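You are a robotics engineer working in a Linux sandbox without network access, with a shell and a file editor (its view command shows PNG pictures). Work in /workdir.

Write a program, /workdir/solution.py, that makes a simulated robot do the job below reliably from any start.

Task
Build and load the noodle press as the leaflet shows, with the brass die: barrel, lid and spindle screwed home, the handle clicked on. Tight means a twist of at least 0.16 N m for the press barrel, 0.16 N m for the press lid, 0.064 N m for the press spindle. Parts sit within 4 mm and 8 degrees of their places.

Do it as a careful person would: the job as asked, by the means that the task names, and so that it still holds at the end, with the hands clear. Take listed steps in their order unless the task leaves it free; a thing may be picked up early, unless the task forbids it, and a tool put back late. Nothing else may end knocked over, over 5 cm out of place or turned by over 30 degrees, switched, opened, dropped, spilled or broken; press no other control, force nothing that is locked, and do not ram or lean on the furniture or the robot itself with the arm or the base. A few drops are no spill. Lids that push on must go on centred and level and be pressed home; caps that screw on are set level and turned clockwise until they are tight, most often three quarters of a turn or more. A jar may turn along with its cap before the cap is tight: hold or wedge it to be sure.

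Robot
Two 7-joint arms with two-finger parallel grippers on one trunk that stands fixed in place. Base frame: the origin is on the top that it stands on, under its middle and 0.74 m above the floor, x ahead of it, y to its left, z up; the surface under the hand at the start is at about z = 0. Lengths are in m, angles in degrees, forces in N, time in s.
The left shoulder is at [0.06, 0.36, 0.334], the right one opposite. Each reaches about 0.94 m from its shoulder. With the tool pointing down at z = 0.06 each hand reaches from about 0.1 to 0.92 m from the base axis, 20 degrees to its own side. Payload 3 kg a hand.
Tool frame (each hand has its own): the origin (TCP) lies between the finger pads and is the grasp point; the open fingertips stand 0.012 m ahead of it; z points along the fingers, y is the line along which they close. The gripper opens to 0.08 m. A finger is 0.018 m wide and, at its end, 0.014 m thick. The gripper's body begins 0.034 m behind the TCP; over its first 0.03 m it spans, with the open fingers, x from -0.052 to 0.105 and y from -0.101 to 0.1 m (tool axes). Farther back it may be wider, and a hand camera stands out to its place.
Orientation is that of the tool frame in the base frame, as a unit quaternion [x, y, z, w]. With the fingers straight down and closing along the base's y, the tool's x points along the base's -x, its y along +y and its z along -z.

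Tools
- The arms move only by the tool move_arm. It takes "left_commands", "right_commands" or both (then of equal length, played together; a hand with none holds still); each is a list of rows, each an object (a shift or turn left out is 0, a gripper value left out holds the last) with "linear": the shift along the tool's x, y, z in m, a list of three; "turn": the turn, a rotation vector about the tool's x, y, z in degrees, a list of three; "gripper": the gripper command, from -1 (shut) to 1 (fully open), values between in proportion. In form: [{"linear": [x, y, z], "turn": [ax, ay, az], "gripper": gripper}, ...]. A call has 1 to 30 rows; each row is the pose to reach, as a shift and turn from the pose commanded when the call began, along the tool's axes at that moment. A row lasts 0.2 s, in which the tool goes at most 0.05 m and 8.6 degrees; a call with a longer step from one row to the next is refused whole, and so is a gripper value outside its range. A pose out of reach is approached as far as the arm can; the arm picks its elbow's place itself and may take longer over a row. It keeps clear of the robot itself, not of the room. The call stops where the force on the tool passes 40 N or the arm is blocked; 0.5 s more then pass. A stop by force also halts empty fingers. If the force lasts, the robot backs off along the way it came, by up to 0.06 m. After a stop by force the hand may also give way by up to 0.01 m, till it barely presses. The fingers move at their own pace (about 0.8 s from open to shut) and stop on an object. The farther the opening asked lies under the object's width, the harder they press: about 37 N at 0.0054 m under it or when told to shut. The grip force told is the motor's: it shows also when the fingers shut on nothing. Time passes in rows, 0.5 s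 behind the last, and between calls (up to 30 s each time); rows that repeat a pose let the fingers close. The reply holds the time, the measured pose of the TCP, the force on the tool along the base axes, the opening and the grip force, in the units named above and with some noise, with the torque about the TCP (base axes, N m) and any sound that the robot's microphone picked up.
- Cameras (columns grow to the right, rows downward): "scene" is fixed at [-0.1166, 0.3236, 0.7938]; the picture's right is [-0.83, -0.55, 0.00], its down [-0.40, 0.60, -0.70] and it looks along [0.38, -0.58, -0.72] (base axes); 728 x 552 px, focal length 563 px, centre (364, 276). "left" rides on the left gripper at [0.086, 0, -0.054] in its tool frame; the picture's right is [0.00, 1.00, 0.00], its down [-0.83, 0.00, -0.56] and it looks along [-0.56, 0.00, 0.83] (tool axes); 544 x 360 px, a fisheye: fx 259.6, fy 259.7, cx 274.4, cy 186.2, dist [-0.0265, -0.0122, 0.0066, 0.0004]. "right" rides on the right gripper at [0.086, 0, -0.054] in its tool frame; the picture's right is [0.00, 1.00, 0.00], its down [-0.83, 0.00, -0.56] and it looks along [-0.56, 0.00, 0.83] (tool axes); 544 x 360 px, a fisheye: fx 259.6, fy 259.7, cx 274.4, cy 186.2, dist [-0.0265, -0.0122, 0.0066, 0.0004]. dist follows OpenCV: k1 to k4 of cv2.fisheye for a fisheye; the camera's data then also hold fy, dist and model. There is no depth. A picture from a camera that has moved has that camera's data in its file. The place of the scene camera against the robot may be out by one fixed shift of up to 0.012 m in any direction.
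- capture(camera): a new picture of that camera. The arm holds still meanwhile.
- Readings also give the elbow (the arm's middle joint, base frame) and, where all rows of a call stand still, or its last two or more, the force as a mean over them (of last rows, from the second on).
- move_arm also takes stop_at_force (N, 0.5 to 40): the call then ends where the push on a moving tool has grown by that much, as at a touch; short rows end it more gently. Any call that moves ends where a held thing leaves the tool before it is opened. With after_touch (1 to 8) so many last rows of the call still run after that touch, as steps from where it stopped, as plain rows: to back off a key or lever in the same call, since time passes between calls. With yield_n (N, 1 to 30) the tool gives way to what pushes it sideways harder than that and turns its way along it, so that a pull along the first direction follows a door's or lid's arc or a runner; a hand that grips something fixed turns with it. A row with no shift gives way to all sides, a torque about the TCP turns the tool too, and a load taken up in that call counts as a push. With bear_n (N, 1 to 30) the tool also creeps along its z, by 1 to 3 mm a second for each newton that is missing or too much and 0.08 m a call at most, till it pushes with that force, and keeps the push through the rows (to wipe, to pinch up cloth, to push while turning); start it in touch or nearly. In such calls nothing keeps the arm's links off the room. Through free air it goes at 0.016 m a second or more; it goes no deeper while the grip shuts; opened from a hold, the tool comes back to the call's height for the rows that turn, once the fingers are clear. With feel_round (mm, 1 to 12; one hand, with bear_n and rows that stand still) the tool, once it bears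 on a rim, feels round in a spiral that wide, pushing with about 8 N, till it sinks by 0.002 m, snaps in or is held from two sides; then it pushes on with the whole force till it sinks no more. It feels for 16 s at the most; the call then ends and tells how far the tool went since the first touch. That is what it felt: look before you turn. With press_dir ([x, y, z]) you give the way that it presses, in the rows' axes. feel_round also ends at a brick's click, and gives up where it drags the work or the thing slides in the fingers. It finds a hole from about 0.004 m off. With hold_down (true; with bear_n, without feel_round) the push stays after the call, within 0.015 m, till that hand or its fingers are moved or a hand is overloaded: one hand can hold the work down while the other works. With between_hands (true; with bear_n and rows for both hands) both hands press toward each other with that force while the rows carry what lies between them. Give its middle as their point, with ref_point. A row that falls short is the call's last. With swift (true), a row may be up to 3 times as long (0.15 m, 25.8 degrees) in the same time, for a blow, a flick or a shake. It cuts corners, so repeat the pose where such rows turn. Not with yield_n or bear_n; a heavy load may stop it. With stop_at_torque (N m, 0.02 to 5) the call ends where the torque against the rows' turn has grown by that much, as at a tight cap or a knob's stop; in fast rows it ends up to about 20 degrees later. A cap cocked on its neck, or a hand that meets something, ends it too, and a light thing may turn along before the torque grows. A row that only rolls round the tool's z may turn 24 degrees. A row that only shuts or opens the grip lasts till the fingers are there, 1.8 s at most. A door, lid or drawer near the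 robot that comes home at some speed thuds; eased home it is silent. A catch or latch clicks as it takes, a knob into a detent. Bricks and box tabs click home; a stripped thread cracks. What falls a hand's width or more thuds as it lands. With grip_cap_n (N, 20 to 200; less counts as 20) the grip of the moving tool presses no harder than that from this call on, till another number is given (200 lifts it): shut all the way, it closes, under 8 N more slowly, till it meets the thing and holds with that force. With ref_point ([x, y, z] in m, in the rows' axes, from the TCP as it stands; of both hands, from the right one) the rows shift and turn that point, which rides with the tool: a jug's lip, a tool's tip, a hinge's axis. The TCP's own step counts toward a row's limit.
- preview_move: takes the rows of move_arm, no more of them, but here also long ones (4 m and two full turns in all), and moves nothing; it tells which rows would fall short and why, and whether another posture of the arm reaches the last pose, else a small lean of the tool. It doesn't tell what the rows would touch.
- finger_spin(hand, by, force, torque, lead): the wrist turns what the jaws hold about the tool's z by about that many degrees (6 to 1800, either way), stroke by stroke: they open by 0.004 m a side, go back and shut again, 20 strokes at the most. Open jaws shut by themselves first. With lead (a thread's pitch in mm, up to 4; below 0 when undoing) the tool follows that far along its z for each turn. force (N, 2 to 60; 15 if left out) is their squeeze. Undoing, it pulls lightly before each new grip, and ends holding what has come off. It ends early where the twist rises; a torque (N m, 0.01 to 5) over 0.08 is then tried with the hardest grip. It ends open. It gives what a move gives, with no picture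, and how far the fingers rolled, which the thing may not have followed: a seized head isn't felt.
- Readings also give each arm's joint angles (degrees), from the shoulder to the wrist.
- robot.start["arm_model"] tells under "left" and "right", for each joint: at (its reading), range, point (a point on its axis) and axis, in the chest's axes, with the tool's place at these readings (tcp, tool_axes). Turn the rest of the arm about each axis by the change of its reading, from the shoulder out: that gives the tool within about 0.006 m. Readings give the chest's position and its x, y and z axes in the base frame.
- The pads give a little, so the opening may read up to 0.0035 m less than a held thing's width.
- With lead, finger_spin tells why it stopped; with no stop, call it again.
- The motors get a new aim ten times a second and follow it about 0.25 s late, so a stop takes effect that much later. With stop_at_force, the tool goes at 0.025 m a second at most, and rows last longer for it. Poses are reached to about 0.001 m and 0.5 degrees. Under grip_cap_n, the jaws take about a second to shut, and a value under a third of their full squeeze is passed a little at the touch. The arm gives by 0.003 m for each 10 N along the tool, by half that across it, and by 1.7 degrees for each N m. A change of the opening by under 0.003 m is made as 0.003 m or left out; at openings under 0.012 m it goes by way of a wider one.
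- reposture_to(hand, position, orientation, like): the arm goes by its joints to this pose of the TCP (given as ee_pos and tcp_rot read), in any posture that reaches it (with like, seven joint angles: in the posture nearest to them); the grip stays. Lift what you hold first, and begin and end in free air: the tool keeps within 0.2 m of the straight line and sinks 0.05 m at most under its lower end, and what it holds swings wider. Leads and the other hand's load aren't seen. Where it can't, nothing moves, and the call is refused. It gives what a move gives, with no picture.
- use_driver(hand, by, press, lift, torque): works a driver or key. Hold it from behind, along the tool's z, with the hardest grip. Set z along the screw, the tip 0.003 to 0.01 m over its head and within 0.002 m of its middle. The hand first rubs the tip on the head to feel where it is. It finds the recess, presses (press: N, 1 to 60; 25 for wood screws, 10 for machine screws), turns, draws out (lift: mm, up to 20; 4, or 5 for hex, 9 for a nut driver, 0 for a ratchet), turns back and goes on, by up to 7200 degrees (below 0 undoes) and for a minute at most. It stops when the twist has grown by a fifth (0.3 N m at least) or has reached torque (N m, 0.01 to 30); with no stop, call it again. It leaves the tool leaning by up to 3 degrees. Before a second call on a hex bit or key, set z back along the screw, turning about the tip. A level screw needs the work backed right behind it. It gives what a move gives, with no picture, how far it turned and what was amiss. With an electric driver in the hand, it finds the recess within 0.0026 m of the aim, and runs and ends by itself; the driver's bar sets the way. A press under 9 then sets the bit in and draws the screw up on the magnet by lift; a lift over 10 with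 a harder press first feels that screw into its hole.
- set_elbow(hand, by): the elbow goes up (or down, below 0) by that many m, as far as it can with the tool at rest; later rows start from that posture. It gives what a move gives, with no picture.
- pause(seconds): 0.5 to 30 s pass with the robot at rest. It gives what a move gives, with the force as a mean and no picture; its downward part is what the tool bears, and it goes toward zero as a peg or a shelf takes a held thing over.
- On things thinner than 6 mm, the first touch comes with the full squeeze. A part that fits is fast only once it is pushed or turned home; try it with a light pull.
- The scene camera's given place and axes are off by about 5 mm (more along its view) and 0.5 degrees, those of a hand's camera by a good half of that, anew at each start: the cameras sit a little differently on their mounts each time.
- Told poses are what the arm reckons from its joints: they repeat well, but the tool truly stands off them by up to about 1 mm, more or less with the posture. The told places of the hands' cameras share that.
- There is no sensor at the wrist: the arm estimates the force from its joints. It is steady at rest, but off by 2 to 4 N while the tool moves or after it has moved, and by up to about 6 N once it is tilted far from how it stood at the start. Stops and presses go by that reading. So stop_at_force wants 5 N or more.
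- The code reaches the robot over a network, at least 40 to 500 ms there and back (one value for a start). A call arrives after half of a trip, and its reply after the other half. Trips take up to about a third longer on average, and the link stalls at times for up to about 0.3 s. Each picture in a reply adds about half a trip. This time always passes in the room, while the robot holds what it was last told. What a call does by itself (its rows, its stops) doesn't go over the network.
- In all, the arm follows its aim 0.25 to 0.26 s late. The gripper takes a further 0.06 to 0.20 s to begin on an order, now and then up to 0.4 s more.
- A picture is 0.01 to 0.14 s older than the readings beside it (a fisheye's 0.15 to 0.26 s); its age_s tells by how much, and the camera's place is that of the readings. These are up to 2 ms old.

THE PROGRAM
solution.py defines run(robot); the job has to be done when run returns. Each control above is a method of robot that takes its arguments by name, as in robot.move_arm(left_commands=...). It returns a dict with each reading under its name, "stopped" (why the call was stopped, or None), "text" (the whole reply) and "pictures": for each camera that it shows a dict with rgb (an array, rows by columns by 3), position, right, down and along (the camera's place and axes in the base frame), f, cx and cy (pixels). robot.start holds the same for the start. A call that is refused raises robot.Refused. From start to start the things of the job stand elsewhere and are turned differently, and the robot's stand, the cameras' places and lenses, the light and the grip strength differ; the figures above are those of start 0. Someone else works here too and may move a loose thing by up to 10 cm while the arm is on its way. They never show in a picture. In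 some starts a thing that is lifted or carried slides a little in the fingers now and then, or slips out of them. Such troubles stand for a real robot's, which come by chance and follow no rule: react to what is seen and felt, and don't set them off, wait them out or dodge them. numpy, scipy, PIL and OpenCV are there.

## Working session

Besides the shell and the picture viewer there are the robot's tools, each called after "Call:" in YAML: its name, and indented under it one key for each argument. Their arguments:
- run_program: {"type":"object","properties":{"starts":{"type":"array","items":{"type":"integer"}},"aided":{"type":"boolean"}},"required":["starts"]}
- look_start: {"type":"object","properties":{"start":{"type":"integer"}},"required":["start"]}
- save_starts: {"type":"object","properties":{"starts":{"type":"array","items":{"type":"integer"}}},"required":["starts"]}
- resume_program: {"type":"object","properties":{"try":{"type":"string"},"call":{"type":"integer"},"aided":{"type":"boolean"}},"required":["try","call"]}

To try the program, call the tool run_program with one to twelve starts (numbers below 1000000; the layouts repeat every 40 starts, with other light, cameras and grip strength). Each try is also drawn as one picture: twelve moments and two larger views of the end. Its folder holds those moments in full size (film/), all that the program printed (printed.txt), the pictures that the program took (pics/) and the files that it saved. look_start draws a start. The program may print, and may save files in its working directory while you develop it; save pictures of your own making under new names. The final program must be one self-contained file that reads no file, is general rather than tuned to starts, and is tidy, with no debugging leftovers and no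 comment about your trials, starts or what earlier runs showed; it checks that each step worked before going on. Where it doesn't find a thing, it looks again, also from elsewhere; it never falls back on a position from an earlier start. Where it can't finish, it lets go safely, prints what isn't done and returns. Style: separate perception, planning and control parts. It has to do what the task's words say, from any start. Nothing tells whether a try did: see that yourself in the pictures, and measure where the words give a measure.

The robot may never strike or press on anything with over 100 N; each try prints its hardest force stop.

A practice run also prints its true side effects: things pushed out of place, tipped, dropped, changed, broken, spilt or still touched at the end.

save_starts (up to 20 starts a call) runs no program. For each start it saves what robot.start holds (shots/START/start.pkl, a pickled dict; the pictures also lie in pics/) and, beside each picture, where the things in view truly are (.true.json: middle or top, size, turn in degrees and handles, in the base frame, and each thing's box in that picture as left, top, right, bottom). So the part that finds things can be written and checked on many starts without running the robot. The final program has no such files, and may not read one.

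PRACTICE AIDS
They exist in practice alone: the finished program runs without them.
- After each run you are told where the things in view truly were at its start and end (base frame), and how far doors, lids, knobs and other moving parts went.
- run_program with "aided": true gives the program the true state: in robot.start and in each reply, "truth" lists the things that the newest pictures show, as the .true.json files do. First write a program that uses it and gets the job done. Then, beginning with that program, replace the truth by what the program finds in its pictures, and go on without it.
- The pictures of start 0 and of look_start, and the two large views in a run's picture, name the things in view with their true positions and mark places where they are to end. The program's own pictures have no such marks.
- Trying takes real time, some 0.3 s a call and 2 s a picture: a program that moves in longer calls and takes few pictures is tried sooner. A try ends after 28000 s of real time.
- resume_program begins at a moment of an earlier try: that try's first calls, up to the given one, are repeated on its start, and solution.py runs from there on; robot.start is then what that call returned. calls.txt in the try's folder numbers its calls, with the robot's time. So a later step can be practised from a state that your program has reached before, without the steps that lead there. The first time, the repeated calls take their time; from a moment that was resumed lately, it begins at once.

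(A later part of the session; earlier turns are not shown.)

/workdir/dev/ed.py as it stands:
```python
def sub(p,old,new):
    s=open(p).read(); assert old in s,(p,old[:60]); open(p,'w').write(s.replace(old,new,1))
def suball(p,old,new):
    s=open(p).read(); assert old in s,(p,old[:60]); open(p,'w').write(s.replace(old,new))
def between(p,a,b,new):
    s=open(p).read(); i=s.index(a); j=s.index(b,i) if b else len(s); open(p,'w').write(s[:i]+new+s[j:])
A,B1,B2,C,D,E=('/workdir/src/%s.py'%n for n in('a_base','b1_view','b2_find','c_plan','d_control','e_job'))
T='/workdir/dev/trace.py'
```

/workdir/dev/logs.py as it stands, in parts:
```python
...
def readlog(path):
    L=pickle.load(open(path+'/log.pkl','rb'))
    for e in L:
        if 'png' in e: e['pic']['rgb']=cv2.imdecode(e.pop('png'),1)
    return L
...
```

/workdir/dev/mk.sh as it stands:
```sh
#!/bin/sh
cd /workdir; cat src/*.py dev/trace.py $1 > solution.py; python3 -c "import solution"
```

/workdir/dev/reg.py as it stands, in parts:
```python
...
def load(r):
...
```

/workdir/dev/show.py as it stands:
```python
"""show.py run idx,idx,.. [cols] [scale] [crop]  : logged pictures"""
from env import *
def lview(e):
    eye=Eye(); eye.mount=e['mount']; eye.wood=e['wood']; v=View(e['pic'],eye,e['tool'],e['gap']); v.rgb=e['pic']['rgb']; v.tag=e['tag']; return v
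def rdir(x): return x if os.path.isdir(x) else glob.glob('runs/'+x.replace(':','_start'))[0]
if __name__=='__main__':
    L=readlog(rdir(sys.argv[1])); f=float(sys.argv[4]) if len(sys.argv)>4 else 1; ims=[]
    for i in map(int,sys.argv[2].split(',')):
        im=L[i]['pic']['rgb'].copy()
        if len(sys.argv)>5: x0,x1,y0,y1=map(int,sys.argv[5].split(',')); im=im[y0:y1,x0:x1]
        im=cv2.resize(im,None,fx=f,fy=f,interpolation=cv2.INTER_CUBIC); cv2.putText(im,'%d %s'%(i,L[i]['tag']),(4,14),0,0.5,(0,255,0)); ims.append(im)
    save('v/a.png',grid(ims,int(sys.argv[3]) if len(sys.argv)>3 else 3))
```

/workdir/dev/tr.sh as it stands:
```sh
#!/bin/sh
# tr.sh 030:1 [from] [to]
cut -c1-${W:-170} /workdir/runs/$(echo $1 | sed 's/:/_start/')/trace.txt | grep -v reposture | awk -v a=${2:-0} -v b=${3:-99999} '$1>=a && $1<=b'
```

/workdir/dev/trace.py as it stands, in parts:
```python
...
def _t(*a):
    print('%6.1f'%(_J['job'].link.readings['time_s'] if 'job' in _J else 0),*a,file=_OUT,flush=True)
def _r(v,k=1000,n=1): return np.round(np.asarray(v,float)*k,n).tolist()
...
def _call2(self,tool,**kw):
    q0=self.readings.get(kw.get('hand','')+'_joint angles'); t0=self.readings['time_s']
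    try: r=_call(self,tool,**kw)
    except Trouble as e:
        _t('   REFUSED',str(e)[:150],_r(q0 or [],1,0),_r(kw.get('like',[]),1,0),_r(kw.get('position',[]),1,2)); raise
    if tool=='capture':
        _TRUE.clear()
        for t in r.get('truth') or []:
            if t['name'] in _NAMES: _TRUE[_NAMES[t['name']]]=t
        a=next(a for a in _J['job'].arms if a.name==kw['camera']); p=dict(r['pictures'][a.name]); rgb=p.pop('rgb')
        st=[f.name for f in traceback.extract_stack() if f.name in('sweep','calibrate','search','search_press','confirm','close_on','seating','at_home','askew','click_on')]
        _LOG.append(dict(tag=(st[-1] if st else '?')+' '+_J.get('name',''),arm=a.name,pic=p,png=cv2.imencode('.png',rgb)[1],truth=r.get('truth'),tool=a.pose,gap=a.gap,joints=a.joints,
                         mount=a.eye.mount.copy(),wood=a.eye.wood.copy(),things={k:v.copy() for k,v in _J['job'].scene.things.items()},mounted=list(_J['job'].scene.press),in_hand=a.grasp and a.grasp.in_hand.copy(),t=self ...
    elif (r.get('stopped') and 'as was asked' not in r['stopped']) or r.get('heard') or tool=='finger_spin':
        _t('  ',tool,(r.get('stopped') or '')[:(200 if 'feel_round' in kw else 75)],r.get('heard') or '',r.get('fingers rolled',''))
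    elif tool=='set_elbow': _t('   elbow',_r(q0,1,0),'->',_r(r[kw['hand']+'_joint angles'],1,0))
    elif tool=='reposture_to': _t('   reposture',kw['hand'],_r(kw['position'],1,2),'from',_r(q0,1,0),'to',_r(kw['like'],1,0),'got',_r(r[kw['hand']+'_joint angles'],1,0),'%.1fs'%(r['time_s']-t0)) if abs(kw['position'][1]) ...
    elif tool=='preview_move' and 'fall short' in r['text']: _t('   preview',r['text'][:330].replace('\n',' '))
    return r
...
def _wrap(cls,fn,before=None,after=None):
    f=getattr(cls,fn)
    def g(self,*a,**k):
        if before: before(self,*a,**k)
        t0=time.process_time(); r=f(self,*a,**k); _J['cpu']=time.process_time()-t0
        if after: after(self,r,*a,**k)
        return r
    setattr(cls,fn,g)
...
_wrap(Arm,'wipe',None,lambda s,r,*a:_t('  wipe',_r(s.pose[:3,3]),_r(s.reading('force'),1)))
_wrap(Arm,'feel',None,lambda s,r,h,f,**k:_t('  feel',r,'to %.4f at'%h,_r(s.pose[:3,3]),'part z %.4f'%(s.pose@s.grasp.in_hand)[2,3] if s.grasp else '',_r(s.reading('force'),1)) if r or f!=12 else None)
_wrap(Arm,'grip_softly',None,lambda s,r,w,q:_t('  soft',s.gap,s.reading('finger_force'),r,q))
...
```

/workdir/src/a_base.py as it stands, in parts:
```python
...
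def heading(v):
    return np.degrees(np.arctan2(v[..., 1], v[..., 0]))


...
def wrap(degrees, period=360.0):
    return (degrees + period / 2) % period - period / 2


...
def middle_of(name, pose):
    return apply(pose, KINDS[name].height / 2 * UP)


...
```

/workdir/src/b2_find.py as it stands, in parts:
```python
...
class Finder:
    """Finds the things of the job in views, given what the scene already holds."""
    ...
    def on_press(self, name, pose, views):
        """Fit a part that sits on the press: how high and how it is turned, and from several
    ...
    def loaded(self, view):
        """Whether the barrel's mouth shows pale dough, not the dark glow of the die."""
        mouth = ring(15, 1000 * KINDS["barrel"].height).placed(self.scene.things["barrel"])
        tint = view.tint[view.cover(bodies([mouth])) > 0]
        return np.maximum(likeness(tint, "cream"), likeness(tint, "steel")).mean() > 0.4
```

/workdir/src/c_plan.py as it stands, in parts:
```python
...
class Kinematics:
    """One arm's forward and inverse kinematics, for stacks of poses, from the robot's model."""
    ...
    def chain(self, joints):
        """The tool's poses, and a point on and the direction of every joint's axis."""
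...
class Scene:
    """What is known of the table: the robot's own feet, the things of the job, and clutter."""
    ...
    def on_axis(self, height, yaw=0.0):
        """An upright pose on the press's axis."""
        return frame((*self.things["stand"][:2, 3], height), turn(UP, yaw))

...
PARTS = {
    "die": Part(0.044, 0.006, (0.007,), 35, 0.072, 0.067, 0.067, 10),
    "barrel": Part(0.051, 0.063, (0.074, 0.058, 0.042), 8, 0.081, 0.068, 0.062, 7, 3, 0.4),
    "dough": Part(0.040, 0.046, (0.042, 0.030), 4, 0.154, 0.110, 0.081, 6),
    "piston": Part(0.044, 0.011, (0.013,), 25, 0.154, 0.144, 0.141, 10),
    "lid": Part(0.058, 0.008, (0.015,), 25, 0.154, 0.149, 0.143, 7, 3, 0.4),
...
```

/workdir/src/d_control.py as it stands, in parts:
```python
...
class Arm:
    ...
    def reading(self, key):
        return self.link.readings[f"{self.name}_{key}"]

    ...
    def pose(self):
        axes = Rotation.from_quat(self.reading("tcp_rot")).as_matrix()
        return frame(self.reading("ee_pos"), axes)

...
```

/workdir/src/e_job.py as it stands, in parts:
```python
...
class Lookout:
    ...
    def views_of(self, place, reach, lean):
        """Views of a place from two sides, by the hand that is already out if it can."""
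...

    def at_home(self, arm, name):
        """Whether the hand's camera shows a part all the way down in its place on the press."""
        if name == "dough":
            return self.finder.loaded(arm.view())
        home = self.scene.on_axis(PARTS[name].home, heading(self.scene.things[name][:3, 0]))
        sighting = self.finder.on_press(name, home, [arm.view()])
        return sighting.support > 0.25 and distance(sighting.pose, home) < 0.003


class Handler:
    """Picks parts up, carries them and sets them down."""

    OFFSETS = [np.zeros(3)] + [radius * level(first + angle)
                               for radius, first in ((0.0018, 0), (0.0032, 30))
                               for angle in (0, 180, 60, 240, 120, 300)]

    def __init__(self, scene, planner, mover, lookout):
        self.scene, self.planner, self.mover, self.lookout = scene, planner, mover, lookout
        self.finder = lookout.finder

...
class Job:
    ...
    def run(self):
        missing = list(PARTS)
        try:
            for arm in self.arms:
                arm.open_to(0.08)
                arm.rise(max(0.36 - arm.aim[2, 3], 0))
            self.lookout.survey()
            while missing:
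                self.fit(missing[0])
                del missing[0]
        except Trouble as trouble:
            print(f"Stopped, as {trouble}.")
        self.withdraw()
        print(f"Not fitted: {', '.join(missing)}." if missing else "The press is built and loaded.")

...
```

```bash
cd /workdir && ls runs/072_start124 runs/072_start124/film; awk '$2>270 && $2<336' runs/072_start124/calls.txt | tr '\n' ';'; python3 - <<'EOF'
import sys; sys.path.insert(0,'dev')
from show import *
L=readlog(rdir('072:124'))
for i in (27,28,29): print(i,L[i]['tag'],L[i]['arm'],np.round(L[i]['joints']),np.round(L[i]['tool'][:3,3],4),L[i]['gap'],round(float(heading(L[i]['tool'][:3,0]))))
EOF
W=190 dev/tr.sh 065:6 | grep -B4 -A6 "40 N"; python3 -c "
import pickle;s=pickle.load(open('shots/4/start.pkl','rb'));print(s['arm_model']['right']['range'])"
```

```text
runs/072_start124:
calls.txt
film
film.png
log.pkl
pics
printed.txt
solution.py
trace.txt

runs/072_start124/film:
00_0s.png
01_25s.png
02_55s.png
03_115s.png
04_150s.png
05_193s.png
06_245s.png
07_333s.png
08_428s.png
09_591s.png
10_792s.png
11_943s.png
141 273.4 s move_arm;142 274.4 s move_arm;143 276.3 s move_arm;144 276.6 s preview_move;145 282.1 s move_arm;146 282.3 s capture;147 283.7 s move_arm;148 285.2 s move_arm;149 287.9 s move_arm;150 289.3 s move_arm;151 290.8 s move_arm;152 296.4 s finger_spin;153 297.7 s set_elbow;154 301.9 s finger_spin;155 302.9 s set_elbow;156 332.6 s finger_spin;157 333.5 s set_elbow;158 334.6 s move_arm;27 seating barrel right [  -1.   11.   34.  143.   63.   67. -148.] [ 0.31   -0.011   0.1742] 0.05 -46
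28 askew barrel right [-10. -16.  66. 149.  23.  40. -67.] [ 0.3102 -0.0108  0.1929] 0.0631 -75
29 search_press barrel right [ -2. -30.  60. 149.  33.  52.  22.] [ 0.2855 -0.0157  0.2385] 0.08 -170
 303.1   spin right False [310.0, -110.1, 140.3]
 331.1    finger_spin   310.0
 332.2    elbow [8.0, -12.0, 42.0, 164.0, 18.0, 26.0, 23.0] -> [8.0, -12.0, 42.0, 164.0, 18.0, 26.0, 23.0]
 332.2   spin right False [309.7, -109.9, 137.1]
 353.6    finger_spin the force on the tool passed its limit at 40 N (the readings are from after  64.0
 354.9    elbow [-12.0, -18.0, 65.0, 163.0, 36.0, 29.0, 112.0] -> [-5.0, -15.0, 57.0, 164.0, 29.0, 27.0, 116.0]
 354.9   spin right False [309.8, -110.3, 136.6]
 358.9 TROUBLE the barrel does not get tight
 358.9 RECOVER barrel [0.309, -0.11, 0.187]
 373.5  on_press 28 0.49/0.99 moved [2.0, -0.5, 2.2] 2.1 deg err [0.7, -0.5, -2.2] tilt 2/0 gap 0.0798 
 373.5  on_press 28 0.32/0.96 moved [-0.1, 0.6, 13.9] 3.4 deg err [0.7, -1.6, 5.1] tilt 3/0 gap 0.0798 
[[-164.0, 164.0], [-99.0, 99.0], [-164.0, 164.0], [6.0, 174.0], [-164.0, 164.0], [-33.0, 179.0], [-209.0, 119.0]]
```

```bash
cd /workdir && cat > /tmp/k1.py <<'EOF'
import sys; sys.path.insert(0,'dev')
from show import *
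s=pickle.load(open('shots/4/start.pkl','rb'))
K=Kinematics(s,'right')
for q in ([-10,-16,66,149,23,40,-67],[-14,3,68,151,-5,29,12],[1,1,54,150,-2,29,-40],[-12,-18,65,163,36,29,112],[8,-12,42,164,18,26,23],[41,8,23,122,-4,51,66]):
    t,p,a=K.chain(np.array([q],float)); print(q,'elbow',np.round(p[0,3],3),'wrist',np.round(p[0,5],3),'tool',np.round(t[0,:3,3],3),round(float(heading(t[0,:3,0]))))
EOF
python3 /tmp/k1.py; grep -h "elbow \[" runs/07*/trace.txt runs/065*/trace.txt | sed 's/.*elbow \[\([^]]*\)\].*/\1/' | awk -F', ' '{print int($3/10)*10, int($4/10)*10}' | sort -n | uniq -c | awk '{printf "%s:%s/%s ", $1,$2,$3}'
```

```text
[-10, -16, 66, 149, 23, 40, -67] elbow [ 0.019 -0.276  0.647] wrist [ 0.243 -0.067  0.402] tool [ 0.313 -0.014  0.195] -76
[-14, 3, 68, 151, -5, 29, 12] elbow [ 0.124 -0.297  0.648] wrist [ 0.261 -0.084  0.347] tool [ 0.304 -0.012  0.139] -134
[1, 1, 54, 150, -2, 29, -40] elbow [ 0.113 -0.292  0.649] wrist [ 0.259 -0.077  0.355] tool [ 0.309 -0.002  0.149] -83
[-12, -18, 65, 163, 36, 29, 112] elbow [ 0.012 -0.274  0.645] wrist [ 0.227 -0.142  0.344] tool [ 0.311 -0.11   0.138] 88
[8, -12, 42, 164, 18, 26, 23] elbow [ 0.047 -0.306  0.656] wrist [ 0.234 -0.155  0.346] tool [ 0.309 -0.107  0.139] -170
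[41, 8, 23, 122, -4, 51, 66] elbow [ 0.129 -0.258  0.636] wrist [0.274 0.06  0.457] tool [0.309 0.14  0.249] -180
2:0/130 2:0/150 5:10/110 32:10/120 3:10/130 4:10/140 5:10/150 3:10/160 1:10/60 5:20/110 36:20/120 25:20/130 3:20/140 6:20/150 2:30/100 19:30/110 53:30/120 25:30/130 2:30/140 11:30/150 1:30/70 1:30/80 2:40/100 2:40/110 22:40/120 28:40/130 1:40/140 2:40/150 6:40/160 1:40/80 1:50/100 2:50/110 3:50/120 7:50/130 1:50/150 2:60/110 5:60/120 1:60/130 1:60/150 3:60/160 1:70/130 3:90/140 
```

View /workdir/runs/072_start124/film/07_333s.png

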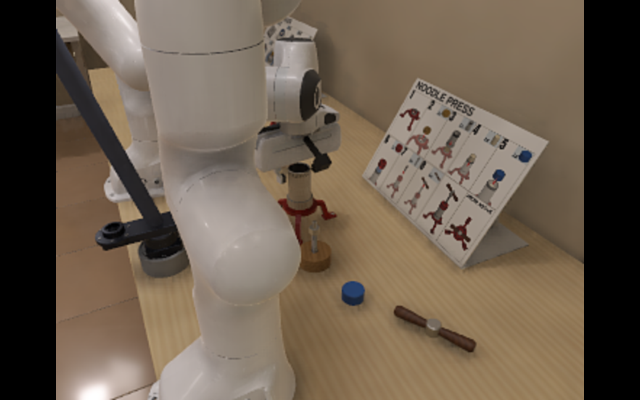

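```bash
cd /workdir && W=190 dev/tr.sh 072:123 | grep -B4 -A5 "does not sit"; cat > /tmp/h1.py <<'EOF'
import sys; sys.path.insert(0,'dev')
from show import *
for f in sorted(glob.glob('runs/07[0-2]_*')+glob.glob('runs/065_*')):
    L=readlog(f)
    for i,e in enumerate(L):
        if e['tag'].startswith('at_home spindle'):
            v=lview(e); sc=Scene([]); sc.things=e['things']; sc.press=e['mounted']; F=Finder(sc)
            y=heading(sc.things['spindle'][:3,0]); out=[]
            for h in (0.167,):
              for yaw in (y,y+20,y+40,heading(e['tool'][:3,0])):
                home=sc.on_axis(h,yaw); s=F.on_press('spindle',home,[v]); out.append('%.2f/%.1f/%.0f'%(s.support,1000*(s.pose[2,3]-0.167),wrap(heading(s.pose[:3,0])-heading(e['tool'][:3,0]),60)))
            print(f[5:8],f[14:],*out)
EOF
python3 /tmp/h1.py
```

```text
 648.1  plan spindle left press lean 0->0 open 0.038 cost 1.5 cpu 0.3
 652.9  see 44 block 0.09 True err [-2.6, -0.8, 0.0] tilt 0/0
 652.9  see 44 spindle 0.42 True err [-2.5, -1.0, 0.0] tilt 0/0 yaw 5/-87.0
 666.5  gripped 45 0.20/1.00 moved [-5.3, 0.0, 0.0] 0.0 deg err [-3.9, -5.7, 0.0] tilt 0/0 yaw 5/-85.0 gap 0.0194 
 666.5 TROUBLE the spindle does not sit between the fingers as it should
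 666.5 RECOVER spindle [0.354, -0.194, 0.086]
 679.5  see 47 block 0.53 True err [-2.1, 0.3, 0.0] tilt 0/0
 679.5  see 47 block 0.08 False err [-2.1, 0.3, 0.0] tilt 0/0
 679.5  see 47 spindle 0.41 True err [-2.0, 0.1, 0.0] tilt 0/0 yaw 11/-85.0
 679.5  plan spindle left press lean 0->0 open 0.038 cost 1.7 cpu 0.3
065 43 0.64/-0.3/1 0.65/-0.3/1 0.65/-0.4/-0 0.64/-0.3/1
065 53 0.50/0.1/-9 0.53/0.1/2 0.49/-0.0/26 0.54/0.0/2
065 6 0.56/0.1/1 0.57/0.2/2 0.49/0.1/-28 0.56/0.1/1
065 80 0.59/1.1/0 0.58/1.0/2 0.59/1.0/-0 0.59/1.1/0
065 81 0.49/0.6/0 0.52/0.6/4 0.51/0.5/-3 0.49/0.6/-0
065 82 0.55/0.7/1 0.55/0.6/3 0.54/0.7/-3 0.55/0.7/1
065 83 0.45/0.1/2 0.46/0.0/7 0.45/0.1/-1 0.45/0.1/1
065 84 0.62/0.3/-0 0.60/0.2/4 0.63/0.3/-1 0.62/0.3/-0
065 85 0.58/1.3/1 0.54/1.1/10 0.58/1.3/1 0.58/1.3/1
065 86 0.56/0.3/0 0.57/0.3/1 0.57/0.3/-3 0.56/0.3/0
065 87 0.54/0.3/2 0.56/0.3/4 0.54/0.3/-0 0.54/0.3/2
065 93 0.52/0.2/5 0.52/0.3/4 0.50/0.0/-12 0.52/0.2/4
070 120 0.62/1.2/0 0.63/1.1/2 0.63/1.1/-0 0.62/1.2/0
070 88 0.52/1.0/1 0.54/1.0/1 0.53/0.9/-3 0.52/1.0/1
070 89 0.46/-0.3/2 0.48/-0.3/3 0.47/-0.3/-3 0.46/-0.4/2
070 90 0.54/0.2/1 0.54/0.2/4 0.56/0.2/-1 0.54/0.2/1
070 91 0.39/-0.3/10 0.38/-0.0/22 0.38/-0.3/-3 0.40/-0.2/10
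070 92 0.57/-0.3/1 0.57/-0.4/4 0.58/-0.4/-2 0.57/-0.4/1
070 94 0.53/0.6/1 0.53/0.4/6 0.54/0.6/-0 0.53/0.6/1
070 96 0.58/0.6/1 0.59/0.5/1 0.59/0.4/-1 0.58/0.6/1
070 97 0.59/0.9/-2 0.58/0.8/-2 0.56/0.9/-5 0.59/0.9/-2
070 98 0.51/0.1/2 0.49/0.2/-6 0.52/0.2/1 0.51/0.2/1
070 99 0.47/0.3/2 0.48/0.4/3 0.49/0.3/-1 0.47/0.3/2
071 95 0.49/0.8/1 0.53/0.9/3 0.51/0.9/-1 0.49/0.8/1
072 121 0.19/1.1/20 0.21/1.5/-17 0.21/1.7/-16 0.20/1.4/-23
072 121 0.34/1.7/-1 0.37/1.7/12 0.37/1.7/13 0.37/1.7/12
072 122 0.47/0.5/1 0.46/0.5/2 0.45/0.4/-4 0.47/0.5/1
072 123 0.52/-0.2/5 0.52/-0.1/5 0.46/-0.1/-17 0.52/-0.1/5
072 124 0.54/0.8/0 0.53/0.8/3 0.54/0.7/-1 0.53/0.8/0
072 125 0.53/0.1/0 0.53/0.1/3 0.54/0.0/-1 0.53/0.1/0
072 126 0.51/0.5/1 0.51/0.5/3 0.53/0.4/-2 0.51/0.4/1
072 127 0.52/-0.4/1 0.53/-0.3/3 0.52/-0.3/-1 0.52/-0.4/1
072 128 0.49/0.2/-29 0.57/0.0/2 0.58/0.1/3 0.58/0.0/3
072 129 0.46/-0.1/-9 0.51/0.0/2 0.51/0.0/3 0.51/0.0/2
072 130 0.51/-0.1/3 0.53/-0.0/4 0.52/-0.1/-2 0.51/-0.1/3
072 131 0.61/0.7/-1 0.59/0.6/1 0.61/0.6/-1 0.61/0.7/-1
072 132 0.60/0.3/2 0.60/0.3/4 0.59/0.3/-1 0.60/0.3/2
```

```bash
cd /workdir && cat > /tmp/e3.py <<'EOF'
exec(open('/workdir/dev/ed.py').read())
between(E,'''    def at_home(self, arm, name):''','''

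class Handler:''','''    def at_home(self, arm, name):
        """Whether a part is all the way down in its place on the press, as the hand over it sees
        it; where that view leaves doubt, the part is looked at from two sides."""
        view = arm.view()
        if name == "dough":
            return self.finder.loaded(view)
        home = self.scene.on_axis(PARTS[name].home, heading(self.scene.things[name][:3, 0]))
        sighting = self.finder.on_press(name, home, [view])
        if sighting.support < 0.25:
            views = self.views_of(middle_of(name, home), 0.2, 0)
            sighting = self.finder.on_press(name, home, views or [view])
        return sighting.support > 0.25 and abs(sighting.pose[2, 3] - home[2, 3]) < 0.003
''')
sub(E,'''        except Trouble as trouble:
            print(f"Stopped, as {trouble}.")
''','''        except Exception as trouble:   # whatever it is, the hands have to come clear
            print(f"Stopped, as {trouble}.")
''')
EOF
python3 /tmp/e3.py && awk 'length>100{print FILENAME":"FNR":"$0}' src/*.py; cat > /tmp/h2.py <<'EOF'
import sys; sys.path.insert(0,'dev')
from show import *
L=readlog(rdir('072:121'))
for i in (43,44): print(L[i]['tag'])
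vs=[lview(L[i]) for i in (43,44)]; e=L[43]; sc=Scene([]); sc.things=e['things']; sc.press=e['mounted']; F=Finder(sc)
for h in (0.167,0.173,0.179):
    s=F.on_press('spindle',sc.on_axis(h,75),vs); print(h,s.support,s.pose[:3,3],[t['centre'] for t in e['truth'] if 'press spindle' in t['name']])
EOF
dev/mk.sh; python3 /tmp/h2.py; python3 - <<'EOF'
import ast,re,collections
src=''.join(open('/workdir/src/'+f).read() for f in ('a_base.py','b1_view.py','b2_find.py','c_plan.py','d_control.py','e_job.py'))
t=ast.parse(src); names=set()
for n in ast.walk(t):
    if isinstance(n,(ast.FunctionDef,ast.ClassDef)): names.add(n.name)
    if isinstance(n,ast.Name) and isinstance(n.ctx,ast.Store): names.add(n.id)
    if isinstance(n,ast.Attribute) and isinstance(n.ctx,ast.Store): names.add(n.attr)
    if isinstance(n,ast.alias): names.add(n.asname or n.name)
    if isinstance(n,ast.arg): names.add(n.arg)
used=collections.Counter()
for n in ast.walk(t):
    if isinstance(n,ast.Name) and isinstance(n.ctx,ast.Load): used[n.id]+=1
    if isinstance(n,ast.Attribute) and isinstance(n.ctx,ast.Load): used[n.attr]+=1
print('unused:',[n for n in names if not used[n]])
EOF
```

```text
search_press spindle
search_press spindle
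0.167 0.47861956184481597 [0.3108 0.1395 0.1793] [[0.31, 0.14, 0.226]]
0.173 0.49822711737725595 [0.3107 0.1395 0.1794] [[0.31, 0.14, 0.226]]
0.179 0.4958377004181043 [0.3108 0.1395 0.1796] [[0.31, 0.14, 0.226]]
unused: ['_', '__init__']
```

```bash
cd /workdir && rm -rf src_069 && cp -r src src_072 && cat src/*.py > solution.py && python3 -c "import solution" && grep -n -i -E "truth|trace|pickle|open\(|debug|start [0-9]" solution.py; wc -l solution.py
```

```text
2401 solution.py
```

Call:
run_program:
  starts: [20,21,22,23,24,25,26,27,28,29,30,31]

```text
start 20: the program ran to its end; ended at 839 s after 347 calls; force stops 0; side effects: none; picture: runs/073_start20/film.png
truly, at the start (base frame, m): brass vermicelli die middle [0.476, 0.22, 0.007], turned 51.0 degrees; rice dough roll middle [0.423, 0.415, 0.034], turned 81.0 degrees; press piston middle [0.45, -0.302, 0.012], turned 72.0 degrees; press barrel middle [0.335, 0.281, 0.027], turned -132.0 degrees; press lid middle [0.265, -0.21, 0.019], turned -52.0 degrees; press spindle middle [0.382, -0.08, 0.056], turned -73.0 degrees; press handle middle [0.446, -0.186, 0.012], turned -11.0 degrees; leaflet middle [0.625, 0.221, 0.133], turned -89.0 degrees; spindle block middle [0.382, -0.08, 0.015], turned 107.0 degrees
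truly, at the end (base frame, m): press piston middle [0.31, 0.14, 0.153], turned 117.0 degrees; press barrel middle [0.31, 0.14, 0.108], turned -30.0 degrees; press lid middle [0.31, 0.14, 0.162], turned -22.0 degrees; press spindle middle [0.31, 0.14, 0.217], turned 45.0 degrees; press handle middle [0.31, 0.14, 0.264], turned 90.0 degrees
The press is built and loaded.

start 21: the program ran to its end; ended at 847 s after 328 calls; force stops 0; side effects: none; picture: runs/073_start21/film.png
truly, at the start (base frame, m): brass vermicelli die middle [0.367, 0.255, 0.007], turned 23.0 degrees; rice dough roll middle [0.4, 0.456, 0.034], turned 58.0 degrees; press piston middle [0.43, -0.163, 0.012], turned -149.0 degrees; press barrel middle [0.438, 0.141, 0.027], turned -128.0 degrees; press lid middle [0.304, -0.157, 0.019], turned -96.0 degrees; press spindle middle [0.464, 0.0, 0.056], turned -78.0 degrees; press handle middle [0.447, -0.284, 0.012], turned -8.0 degrees; leaflet middle [0.659, 0.044, 0.133], turned -95.0 degrees; spindle block middle [0.464, 0.0, 0.015], turned 102.0 degrees
truly, at the end (base frame, m): press piston middle [0.31, 0.14, 0.153], turned -103.0 degrees; press barrel middle [0.31, 0.14, 0.108], turned -15.0 degrees; press lid middle [0.31, 0.14, 0.162], turned -82.0 degrees; press spindle middle [0.31, 0.14, 0.217], turned 45.0 degrees; press handle middle [0.31, 0.14, 0.264], turned 90.0 degrees
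The press is built and loaded.

start 22: the program ran to its end; ended at 964 s after 368 calls; force stops 0; side effects: none; picture: runs/073_start22/film.png
truly, at the start (base frame, m): brass vermicelli die middle [0.221, 0.065, 0.007], turned -22.0 degrees; rice dough roll middle [0.377, 0.484, 0.034], turned 115.0 degrees; press piston middle [0.179, 0.152, 0.012], turned -140.0 degrees; press barrel middle [0.407, 0.285, 0.027], turned -112.0 degrees; press lid middle [0.225, -0.118, 0.019], turned 71.0 degrees; press spindle middle [0.337, 0.064, 0.056], turned -110.0 degrees; press handle middle [0.392, -0.125, 0.012], turned -50.0 degrees; leaflet middle [0.608, 0.146, 0.133], turned -91.0 degrees; dough saucer middle [0.377, 0.484, 0.007], turned 115.0 degrees
truly, at the end (base frame, m): press piston middle [0.31, 0.14, 0.153], turned 129.0 degrees; press barrel middle [0.31, 0.14, 0.108], turned 45.0 degrees; press lid middle [0.31, 0.14, 0.162], turned 100.0 degrees; press spindle middle [0.31, 0.14, 0.217], turned 105.0 degrees; press handle middle [0.31, 0.14, 0.264], turned -90.0 degrees
Trying again, as the die slipped out of the fingers.
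The press is built and loaded.

start 23: the program ran to its end; ended at 460 s after 249 calls; force stops 1, the hardest at 40 N; side effects: none; picture: runs/073_start23/film.png
truly, at the start (base frame, m): rice dough roll middle [0.384, 0.359, 0.034], turned 87.0 degrees; press piston middle [0.259, -0.161, 0.012], turned -87.0 degrees; press barrel middle [0.395, 0.157, 0.027], turned -50.0 degrees; press lid middle [0.235, 0.144, 0.019], turned -67.0 degrees; press spindle middle [0.316, -0.067, 0.056], turned -70.0 degrees; press handle middle [0.399, -0.135, 0.012], turned 88.0 degrees; leaflet middle [0.654, 0.113, 0.133], turned -88.0 degrees; spindle block middle [0.316, -0.067, 0.015], turned 110.0 degrees; dough saucer middle [0.384, 0.359, 0.007], turned 87.0 degrees
truly, at the end (base frame, m): brass vermicelli die middle [0.31, 0.04, 0.074], turned 163.0 degrees; rice dough roll middle [0.384, 0.359, 0.034], turned 87.0 degrees; press piston middle [0.259, -0.161, 0.012], turned -87.0 degrees; press barrel middle [0.395, 0.157, 0.027], turned -50.0 degrees; press lid middle [0.235, 0.144, 0.019], turned -67.0 degrees; press spindle middle [0.316, -0.067, 0.056], turned -70.0 degrees; press handle middle [0.399, -0.135, 0.012], turned 88.0 degrees
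Trying again, as the left hand met something on its way down.
Trying again, as the left hand met something on its way down.
Trying again, as the left hand met something on its way down.
Trying again, as the left hand met something on its way down.
Trying again, as the left hand met something on its way down.
Trying again, as the left hand met something on its way down.
Trying again, as the left hand met something on its way down.
Trying again, as the left hand met something on its way down.
Trying again, as the left hand met something on its way down.
Stopped, as the barrel could not be fitted.
Not fitted: barrel, dough, piston, lid, spindle, handle.

start 24: the program ran to its end; ended at 988 s after 337 calls; force stops 0; side effects: none; picture: runs/073_start24/film.png
truly, at the start (base frame, m): brass vermicelli die middle [0.15, 0.134, 0.007], turned -106.0 degrees; rice dough roll middle [0.354, 0.389, 0.034], turned 95.0 degrees; press piston middle [0.491, -0.253, 0.012], turned 8.0 degrees; press barrel middle [0.36, 0.143, 0.027], turned -25.0 degrees; press lid middle [0.192, 0.012, 0.019], turned -82.0 degrees; press spindle middle [0.418, -0.142, 0.056], turned -107.0 degrees; press handle middle [0.25, -0.204, 0.012], turned -17.0 degrees; leaflet middle [0.571, 0.163, 0.133], turned -101.0 degrees; spindle block middle [0.418, -0.142, 0.015], turned 73.0 degrees
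truly, at the end (base frame, m): press barrel middle [0.31, 0.04, 0.108], turned 45.0 degrees; press lid middle [0.31, 0.04, 0.162], turned -112.0 degrees; press spindle middle [0.31, 0.04, 0.217], turned -45.0 degrees; press handle middle [0.31, 0.04, 0.264], turned 90.0 degrees
The press is built and loaded.

start 25: the program ran to its end; ended at 895 s after 346 calls; force stops 0; side effects: none; picture: runs/073_start25/film.png
truly, at the start (base frame, m): brass vermicelli die middle [0.42, 0.333, 0.007], turned 105.0 degrees; rice dough roll middle [0.321, 0.476, 0.034], turned 92.0 degrees; press piston middle [0.324, 0.263, 0.012], turned 176.0 degrees; press barrel middle [0.509, 0.444, 0.027], turned 72.0 degrees; press lid middle [0.182, -0.234, 0.019], turned 66.0 degrees; press spindle middle [0.455, 0.047, 0.056], turned -119.0 degrees; press handle middle [0.171, 0.145, 0.012], turned 172.0 degrees; leaflet middle [0.672, 0.161, 0.133], turned -91.0 degrees; spindle block middle [0.455, 0.047, 0.015], turned 61.0 degrees; inner cap middle [0.39, 0.635, 0.007], turned -90.0 degrees; gas knob middle [0.475, 0.63, 0.014], turned -135.0 degrees; dough saucer middle [0.321, 0.476, 0.007], turned 92.0 degrees; brass inner crown middle [0.39, 0.715, 0.01], turned -90.0 degrees; gas knob middle [0.475, 0.705, 0.014], turned -55.0 degrees; steel ribbon die middle [0.26, 0.38, 0.007], turned -90.0 degrees; ring cap middle [0.275, 0.75, 0.005], turned -90.0 degrees
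truly, at the end (base frame, m): press piston middle [0.31, 0.14, 0.153], turned -109.0 degrees; press barrel middle [0.31, 0.14, 0.108], turned 15.0 degrees; press lid middle [0.31, 0.14, 0.162], turned 6.0 degrees; press spindle middle [0.31, 0.14, 0.217], turned -16.0 degrees; press handle middle [0.31, 0.14, 0.264], turned -90.0 degrees
The press is built and loaded.

start 26: the program ran to its end; ended at 1026 s after 403 calls; force stops 0; side effects: none; picture: runs/073_start26/film.png
truly, at the start (base frame, m): brass vermicelli die middle [0.155, 0.202, 0.007], turned 110.0 degrees; rice dough roll middle [0.379, 0.34, 0.034], turned 83.0 degrees; press piston middle [0.312, -0.193, 0.012], turned -43.0 degrees; press barrel middle [0.435, 0.137, 0.027], turned 48.0 degrees; press lid middle [0.118, -0.003, 0.019], turned -56.0 degrees; press spindle middle [0.461, -0.019, 0.056], turned -128.0 degrees; press handle middle [0.248, -0.115, 0.012], turned 170.0 degrees; leaflet middle [0.637, 0.174, 0.133], turned -92.0 degrees; dough saucer middle [0.379, 0.34, 0.007], turned 83.0 degrees; spindle block middle [0.461, -0.019, 0.015], turned 52.0 degrees; steel ribbon die middle [0.26, 0.38, 0.007], turned -90.0 degrees
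truly, at the end (base frame, m): press barrel middle [0.31, 0.14, 0.108], turned -120.0 degrees; press lid middle [0.31, 0.14, 0.162], turned -161.0 degrees; press spindle middle [0.31, 0.14, 0.217], turned -56.0 degrees; press handle middle [0.31, 0.14, 0.264], turned 90.0 degrees
Trying again, as the piston slipped out of the fingers.
Trying again, as the handle slipped out of the fingers.
The press is built and loaded.

start 27: the program ran to its end; ended at 874 s after 376 calls; force stops 1, the hardest at 40 N; side effects: none; picture: runs/073_start27/film.png
truly, at the start (base frame, m): brass vermicelli die middle [0.371, -0.069, 0.007], turned 167.0 degrees; rice dough roll middle [0.373, 0.189, 0.034], turned 114.0 degrees; press piston middle [0.149, -0.096, 0.012], turned 149.0 degrees; press barrel middle [0.283, -0.041, 0.027], turned -68.0 degrees; press lid middle [0.218, -0.48, 0.019], turned 58.0 degrees; press spindle middle [0.42, -0.292, 0.056], turned -84.0 degrees; press handle middle [0.488, -0.498, 0.012], turned -11.0 degrees; leaflet middle [0.666, -0.101, 0.133], turned -92.0 degrees; spindle block middle [0.42, -0.292, 0.015], turned 96.0 degrees
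truly, at the end (base frame, m): press barrel middle [0.31, -0.16, 0.108], turned 30.0 degrees; press lid middle [0.31, -0.16, 0.162], turned 165.0 degrees; press spindle middle [0.31, -0.16, 0.217], turned -1.0 degrees; press handle middle [0.31, -0.16, 0.264], turned -91.0 degrees
Trying again, as the handle slipped out of the fingers.
Trying again, as the handle slipped out of the fingers.
The press is built and loaded.

start 28: the program ran to its end; ended at 849 s after 330 calls; force stops 0; side effects: none; picture: runs/073_start28/film.png
truly, at the start (base frame, m): brass vermicelli die middle [0.339, 0.092, 0.007], turned 83.0 degrees; rice dough roll middle [0.306, 0.285, 0.034], turned 88.0 degrees; press piston middle [0.195, -0.273, 0.012], turned -54.0 degrees; press barrel middle [0.37, 0.011, 0.027], turned 2.0 degrees; press lid middle [0.082, -0.175, 0.019], turned 87.0 degrees; press spindle middle [0.31, -0.188, 0.056], turned -115.0 degrees; press handle middle [0.287, -0.417, 0.012], turned -81.0 degrees; leaflet middle [0.563, -0.049, 0.133], turned -92.0 degrees; spindle block middle [0.31, -0.188, 0.015], turned 65.0 degrees
truly, at the end (base frame, m): press barrel middle [0.26, -0.06, 0.108], turned 72.0 degrees; press lid middle [0.26, -0.06, 0.162], turned 26.0 degrees; press spindle middle [0.26, -0.06, 0.217], turned -123.0 degrees; press handle middle [0.26, -0.06, 0.264], turned 90.0 degrees
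The press is built and loaded.

start 29: the program ran to its end; ended at 866 s after 406 calls; force stops 0; side effects: none; picture: runs/073_start29/film.png
truly, at the start (base frame, m): brass vermicelli die middle [0.375, -0.12, 0.007], turned 83.0 degrees; rice dough roll middle [0.249, 0.185, 0.034], turned 109.0 degrees; press piston middle [0.461, -0.307, 0.012], turned -24.0 degrees; press barrel middle [0.311, 0.008, 0.027], turned 108.0 degrees; press lid middle [0.222, -0.281, 0.019], turned 164.0 degrees; press spindle middle [0.246, -0.37, 0.056], turned -95.0 degrees; press handle middle [0.192, -0.549, 0.012], turned -15.0 degrees; leaflet middle [0.603, -0.033, 0.133], turned -83.0 degrees; spindle block middle [0.246, -0.37, 0.015], turned 85.0 degrees; steel ribbon die middle [0.21, 0.08, 0.007], turned -90.0 degrees; dough saucer middle [0.249, 0.185, 0.007], turned 109.0 degrees
truly, at the end (base frame, m): press piston middle [0.26, -0.16, 0.153], turned -40.0 degrees; press barrel middle [0.26, -0.16, 0.108], turned 31.0 degrees; press lid middle [0.222, -0.281, 0.019], turned 164.0 degrees; press spindle middle [0.249, -0.371, 0.056], turned -97.0 degrees; press handle middle [0.192, -0.549, 0.012], turned -15.0 degrees
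Trying again, as the right hand met something on its way down.
Trying again, as the right hand met something on its way down.
Trying again, as the right hand met something on its way down.
Trying again, as the right hand met something on its way down.
Trying again, as the right hand met something on its way down.
Trying again, as the right hand met something on its way down.
Trying again, as the right hand met something on its way down.
Trying again, as the right hand met something on its way down.
Trying again, as the right hand met something on its way down.
Stopped, as the lid could not be fitted.
Not fitted: lid, spindle, handle.

start 30: the program ran to its end; ended at 866 s after 339 calls; force stops 1, the hardest at 40 N; side effects: none; picture: runs/073_start30/film.png
truly, at the start (base frame, m): brass vermicelli die middle [0.184, 0.049, 0.007], turned -13.0 degrees; rice dough roll middle [0.42, 0.23, 0.034], turned 108.0 degrees; press piston middle [0.329, -0.467, 0.012], turned 54.0 degrees; press barrel middle [0.423, -0.001, 0.027], turned -2.0 degrees; press lid middle [0.22, -0.053, 0.019], turned -104.0 degrees; press spindle middle [0.45, -0.206, 0.056], turned -126.0 degrees; press handle middle [0.535, -0.453, 0.012], turned 126.0 degrees; leaflet middle [0.655, 0.038, 0.133], turned -89.0 degrees; spindle block middle [0.45, -0.206, 0.015], turned 54.0 degrees
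truly, at the end (base frame, m): press barrel middle [0.31, -0.06, 0.108], turned 30.0 degrees; press lid middle [0.31, -0.06, 0.162], turned -90.0 degrees; press spindle middle [0.31, -0.06, 0.217], turned -45.0 degrees; press handle middle [0.31, -0.06, 0.264], turned -90.0 degrees
The press is built and loaded.

start 31: the program ran to its end; ended at 850 s after 327 calls; force stops 0; side effects: none; picture: runs/073_start31/film.png
truly, at the start (base frame, m): brass vermicelli die middle [0.374, -0.075, 0.007], turned -125.0 degrees; rice dough roll middle [0.408, 0.319, 0.034], turned 63.0 degrees; press piston middle [0.175, -0.065, 0.012], turned 22.0 degrees; press barrel middle [0.292, 0.118, 0.027], turned -139.0 degrees; press lid middle [0.438, -0.165, 0.019], turned 95.0 degrees; press spindle middle [0.243, -0.179, 0.056], turned -76.0 degrees; press handle middle [0.426, -0.28, 0.012], turned 146.0 degrees; leaflet middle [0.654, 0.004, 0.133], turned -93.0 degrees
truly, at the end (base frame, m): press barrel middle [0.31, -0.01, 0.108], turned 104.0 degrees; press lid middle [0.31, -0.01, 0.162], turned 123.0 degrees; press spindle middle [0.31, -0.01, 0.217], turned 14.0 degrees; press handle middle [0.31, -0.01, 0.264], turned 90.0 degrees
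The press is built and loaded.
```

```bash
cd /workdir && ls runs/073_start23/film runs/073_start23/pics | tr '\n' ' '; echo; sed -n 88,135p runs/073_start23/calls.txt | tr '\n' ';'; echo; ls runs/073_start29/film | tr '\n' ' '; tail -50 runs/073_start29/calls.txt | tr '\n' ';'
```

```text
runs/073_start23/film: 00_0s.png 01_24s.png 02_51s.png 03_82s.png 04_108s.png 05_141s.png 06_178s.png 07_221s.png 08_263s.png 09_311s.png 10_393s.png 11_460s.png  runs/073_start23/pics: 000_left.json 000_left.png 000_right.json 000_right.png 000_scene.json 000_scene.png 012_left.json 012_left.png 015_left.json 015_left.png 019_left.json 019_left.png 022_left.json 022_left.png 032_right.json 032_right.png 035_right.json 035_right.png 039_right.json 039_right.png 042_right.json 042_right.png 047_right.json 047_right.png 051_right.json 051_right.png 054_right.json 054_right.png 058_right.json 058_right.png 061_right.json 061_right.png 072_left.json 072_left.png 076_left.json 076_left.png 079_left.json 079_left.png 083_left.json 083_left.png 086_left.json 086_left.png 096_right.json 096_right.png 108_right.json 108_right.png 113_right.json 113_right.png 129_right.json 129_right.png 137_left.json 137_left.png 149_left.json 149_left.png 153_left.json 153_left.png 156_left.json 156_left.png 166_left.json 166_left.png 169_left.json 169_left.png 173_left.json 173_left.png 184_left.json 184_left.png 187_left.json 187_left.png 190_left.json 190_left.png 201_left.json 201_left.png 204_left.json 204_left.png 208_left.json 208_left.png 217_left.json 217_left.png 221_left.json 221_left.png 224_left.json 224_left.png 234_left.json 234_left.png 237_left.json 237_left.png 240_left.json 240_left.png 252_left.json 252_left.png 255_left.json 255_left.png 258_left.json 258_left.png 268_left.json 268_left.png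 271_left.json 271_left.png 275_left.json 275_left.png 
88 170.8 s move_arm;89 170.9 s capture;90 172.5 s move_arm;91 172.7 s preview_move;92 177.9 s move_arm;93 178.0 s capture;94 179.4 s move_arm;95 182.6 s move_arm;96 183.6 s move_arm;97 185.3 s move_arm;98 185.5 s preview_move;99 186.8 s move_arm;100 188.0 s move_arm;101 194.5 s move_arm;102 197.9 s move_arm;103 208.4 s move_arm;104 210.0 s move_arm;105 211.2 s move_arm;106 211.3 s capture;107 211.8 s preview_move;108 217.6 s move_arm;109 220.6 s reposture_to;110 223.9 s reposture_to;111 224.0 s preview_move;112 228.6 s move_arm;113 228.6 s capture;114 229.3 s preview_move;115 230.5 s move_arm;116 231.9 s move_arm;117 233.2 s move_arm;118 234.6 s move_arm;119 236.8 s move_arm;120 237.9 s move_arm;121 239.5 s move_arm;122 239.7 s preview_move;123 244.0 s move_arm;124 244.1 s capture;125 244.2 s preview_move;126 249.4 s move_arm;127 249.5 s capture;128 252.7 s preview_move;129 256.7 s move_arm;130 256.7 s capture;131 257.4 s preview_move;132 258.4 s move_arm;133 259.7 s move_arm;134 261.9 s move_arm;135 262.8 s move_arm;
00_0s.png 01_27s.png 02_57s.png 03_113s.png 04_149s.png 05_192s.png 06_248s.png 07_314s.png 08_393s.png 09_581s.png 10_722s.png 11_866s.png 357 775.9 s move_arm;358 776.3 s preview_move;359 780.1 s move_arm;360 780.3 s capture;361 780.8 s preview_move;362 785.3 s move_arm;363 785.5 s capture;364 788.3 s preview_move;365 794.4 s move_arm;366 794.7 s capture;367 795.5 s preview_move;368 797.0 s move_arm;369 798.5 s move_arm;370 799.8 s move_arm;371 800.9 s move_arm;372 802.7 s move_arm;373 803.2 s preview_move;374 806.9 s move_arm;375 807.1 s capture;376 807.5 s preview_move;377 812.0 s move_arm;378 812.3 s capture;379 814.9 s preview_move;380 821.1 s move_arm;381 821.4 s capture;382 822.1 s preview_move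;383 823.6 s move_arm;384 825.1 s move_arm;385 826.5 s move_arm;386 827.9 s move_arm;387 829.6 s move_arm;388 830.0 s preview_move;389 833.8 s move_arm;390 834.0 s capture;391 834.4 s preview_move;392 838.9 s move_arm;393 839.2 s capture;394 841.8 s preview_move;395 848.0 s move_arm;396 848.2 s capture;397 849.0 s preview_move;398 850.4 s move_arm;399 851.9 s move_arm;400 853.5 s move_arm;401 854.9 s move_arm;402 856.0 s move_arm;403 857.8 s move_arm;404 858.1 s preview_move;405 862.5 s move_arm;406 865.8 s reposture_to;
```

View /workdir/runs/073_start23/film.png

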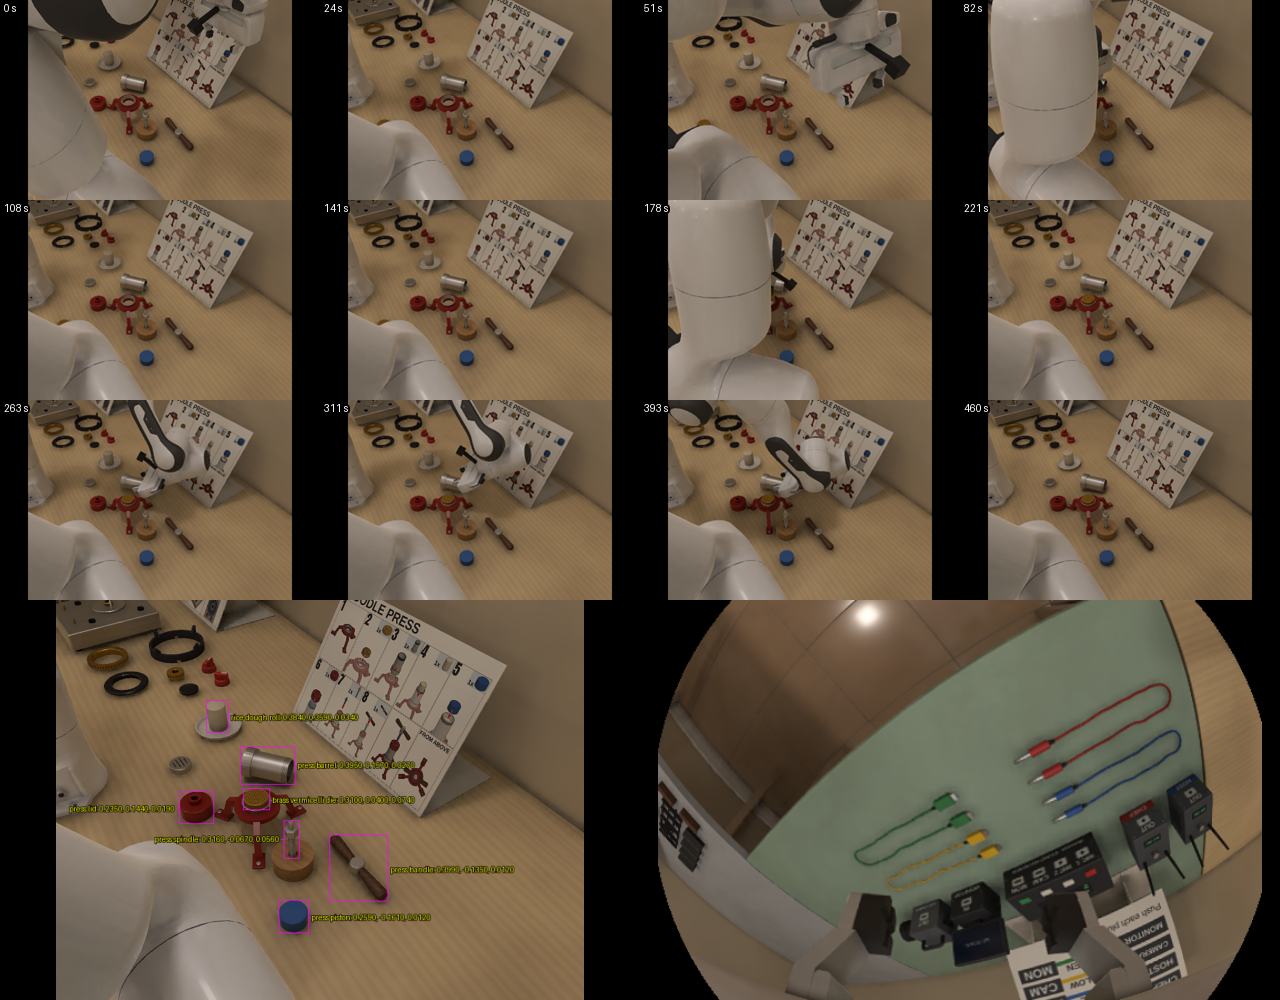

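```bash
cd /workdir && dev/mk.sh && python3 - <<'EOF'
exec(open('/workdir/dev/ed.py').read())
s=open(T).read()
i=s.index("_wrap(Arm,'feel',"); print(s[i:s.index('\n',i)])
sub(T,"    elif (r.get('stopped') and 'as was asked' not in r['stopped'])","    elif r.get('stopped') and kw.get('stop_at_force')==12:\n        a=next(a for a in _J['job'].arms if a.name+'_commands' in kw); _t('   TOUCH',r['stopped'][:150],_r(a.pose[:3,3]),_r(a.reading('force'),1),_r(a.reading('moment'),1,2),_r(a.joints,1,0))\n    elif (r.get('stopped') and 'as was asked' not in r['stopped'])")
EOF
dev/mk.sh
```

```text
_wrap(Arm,'feel',None,lambda s,r,h,f,**k:_t('  feel',r,'to %.4f at'%h,_r(s.pose[:3,3]),'part z %.4f'%(s.pose@s.grasp.in_hand)[2,3] if s.grasp else '',_r(s.reading('force'),1)) if r or f!=12 else None)
```

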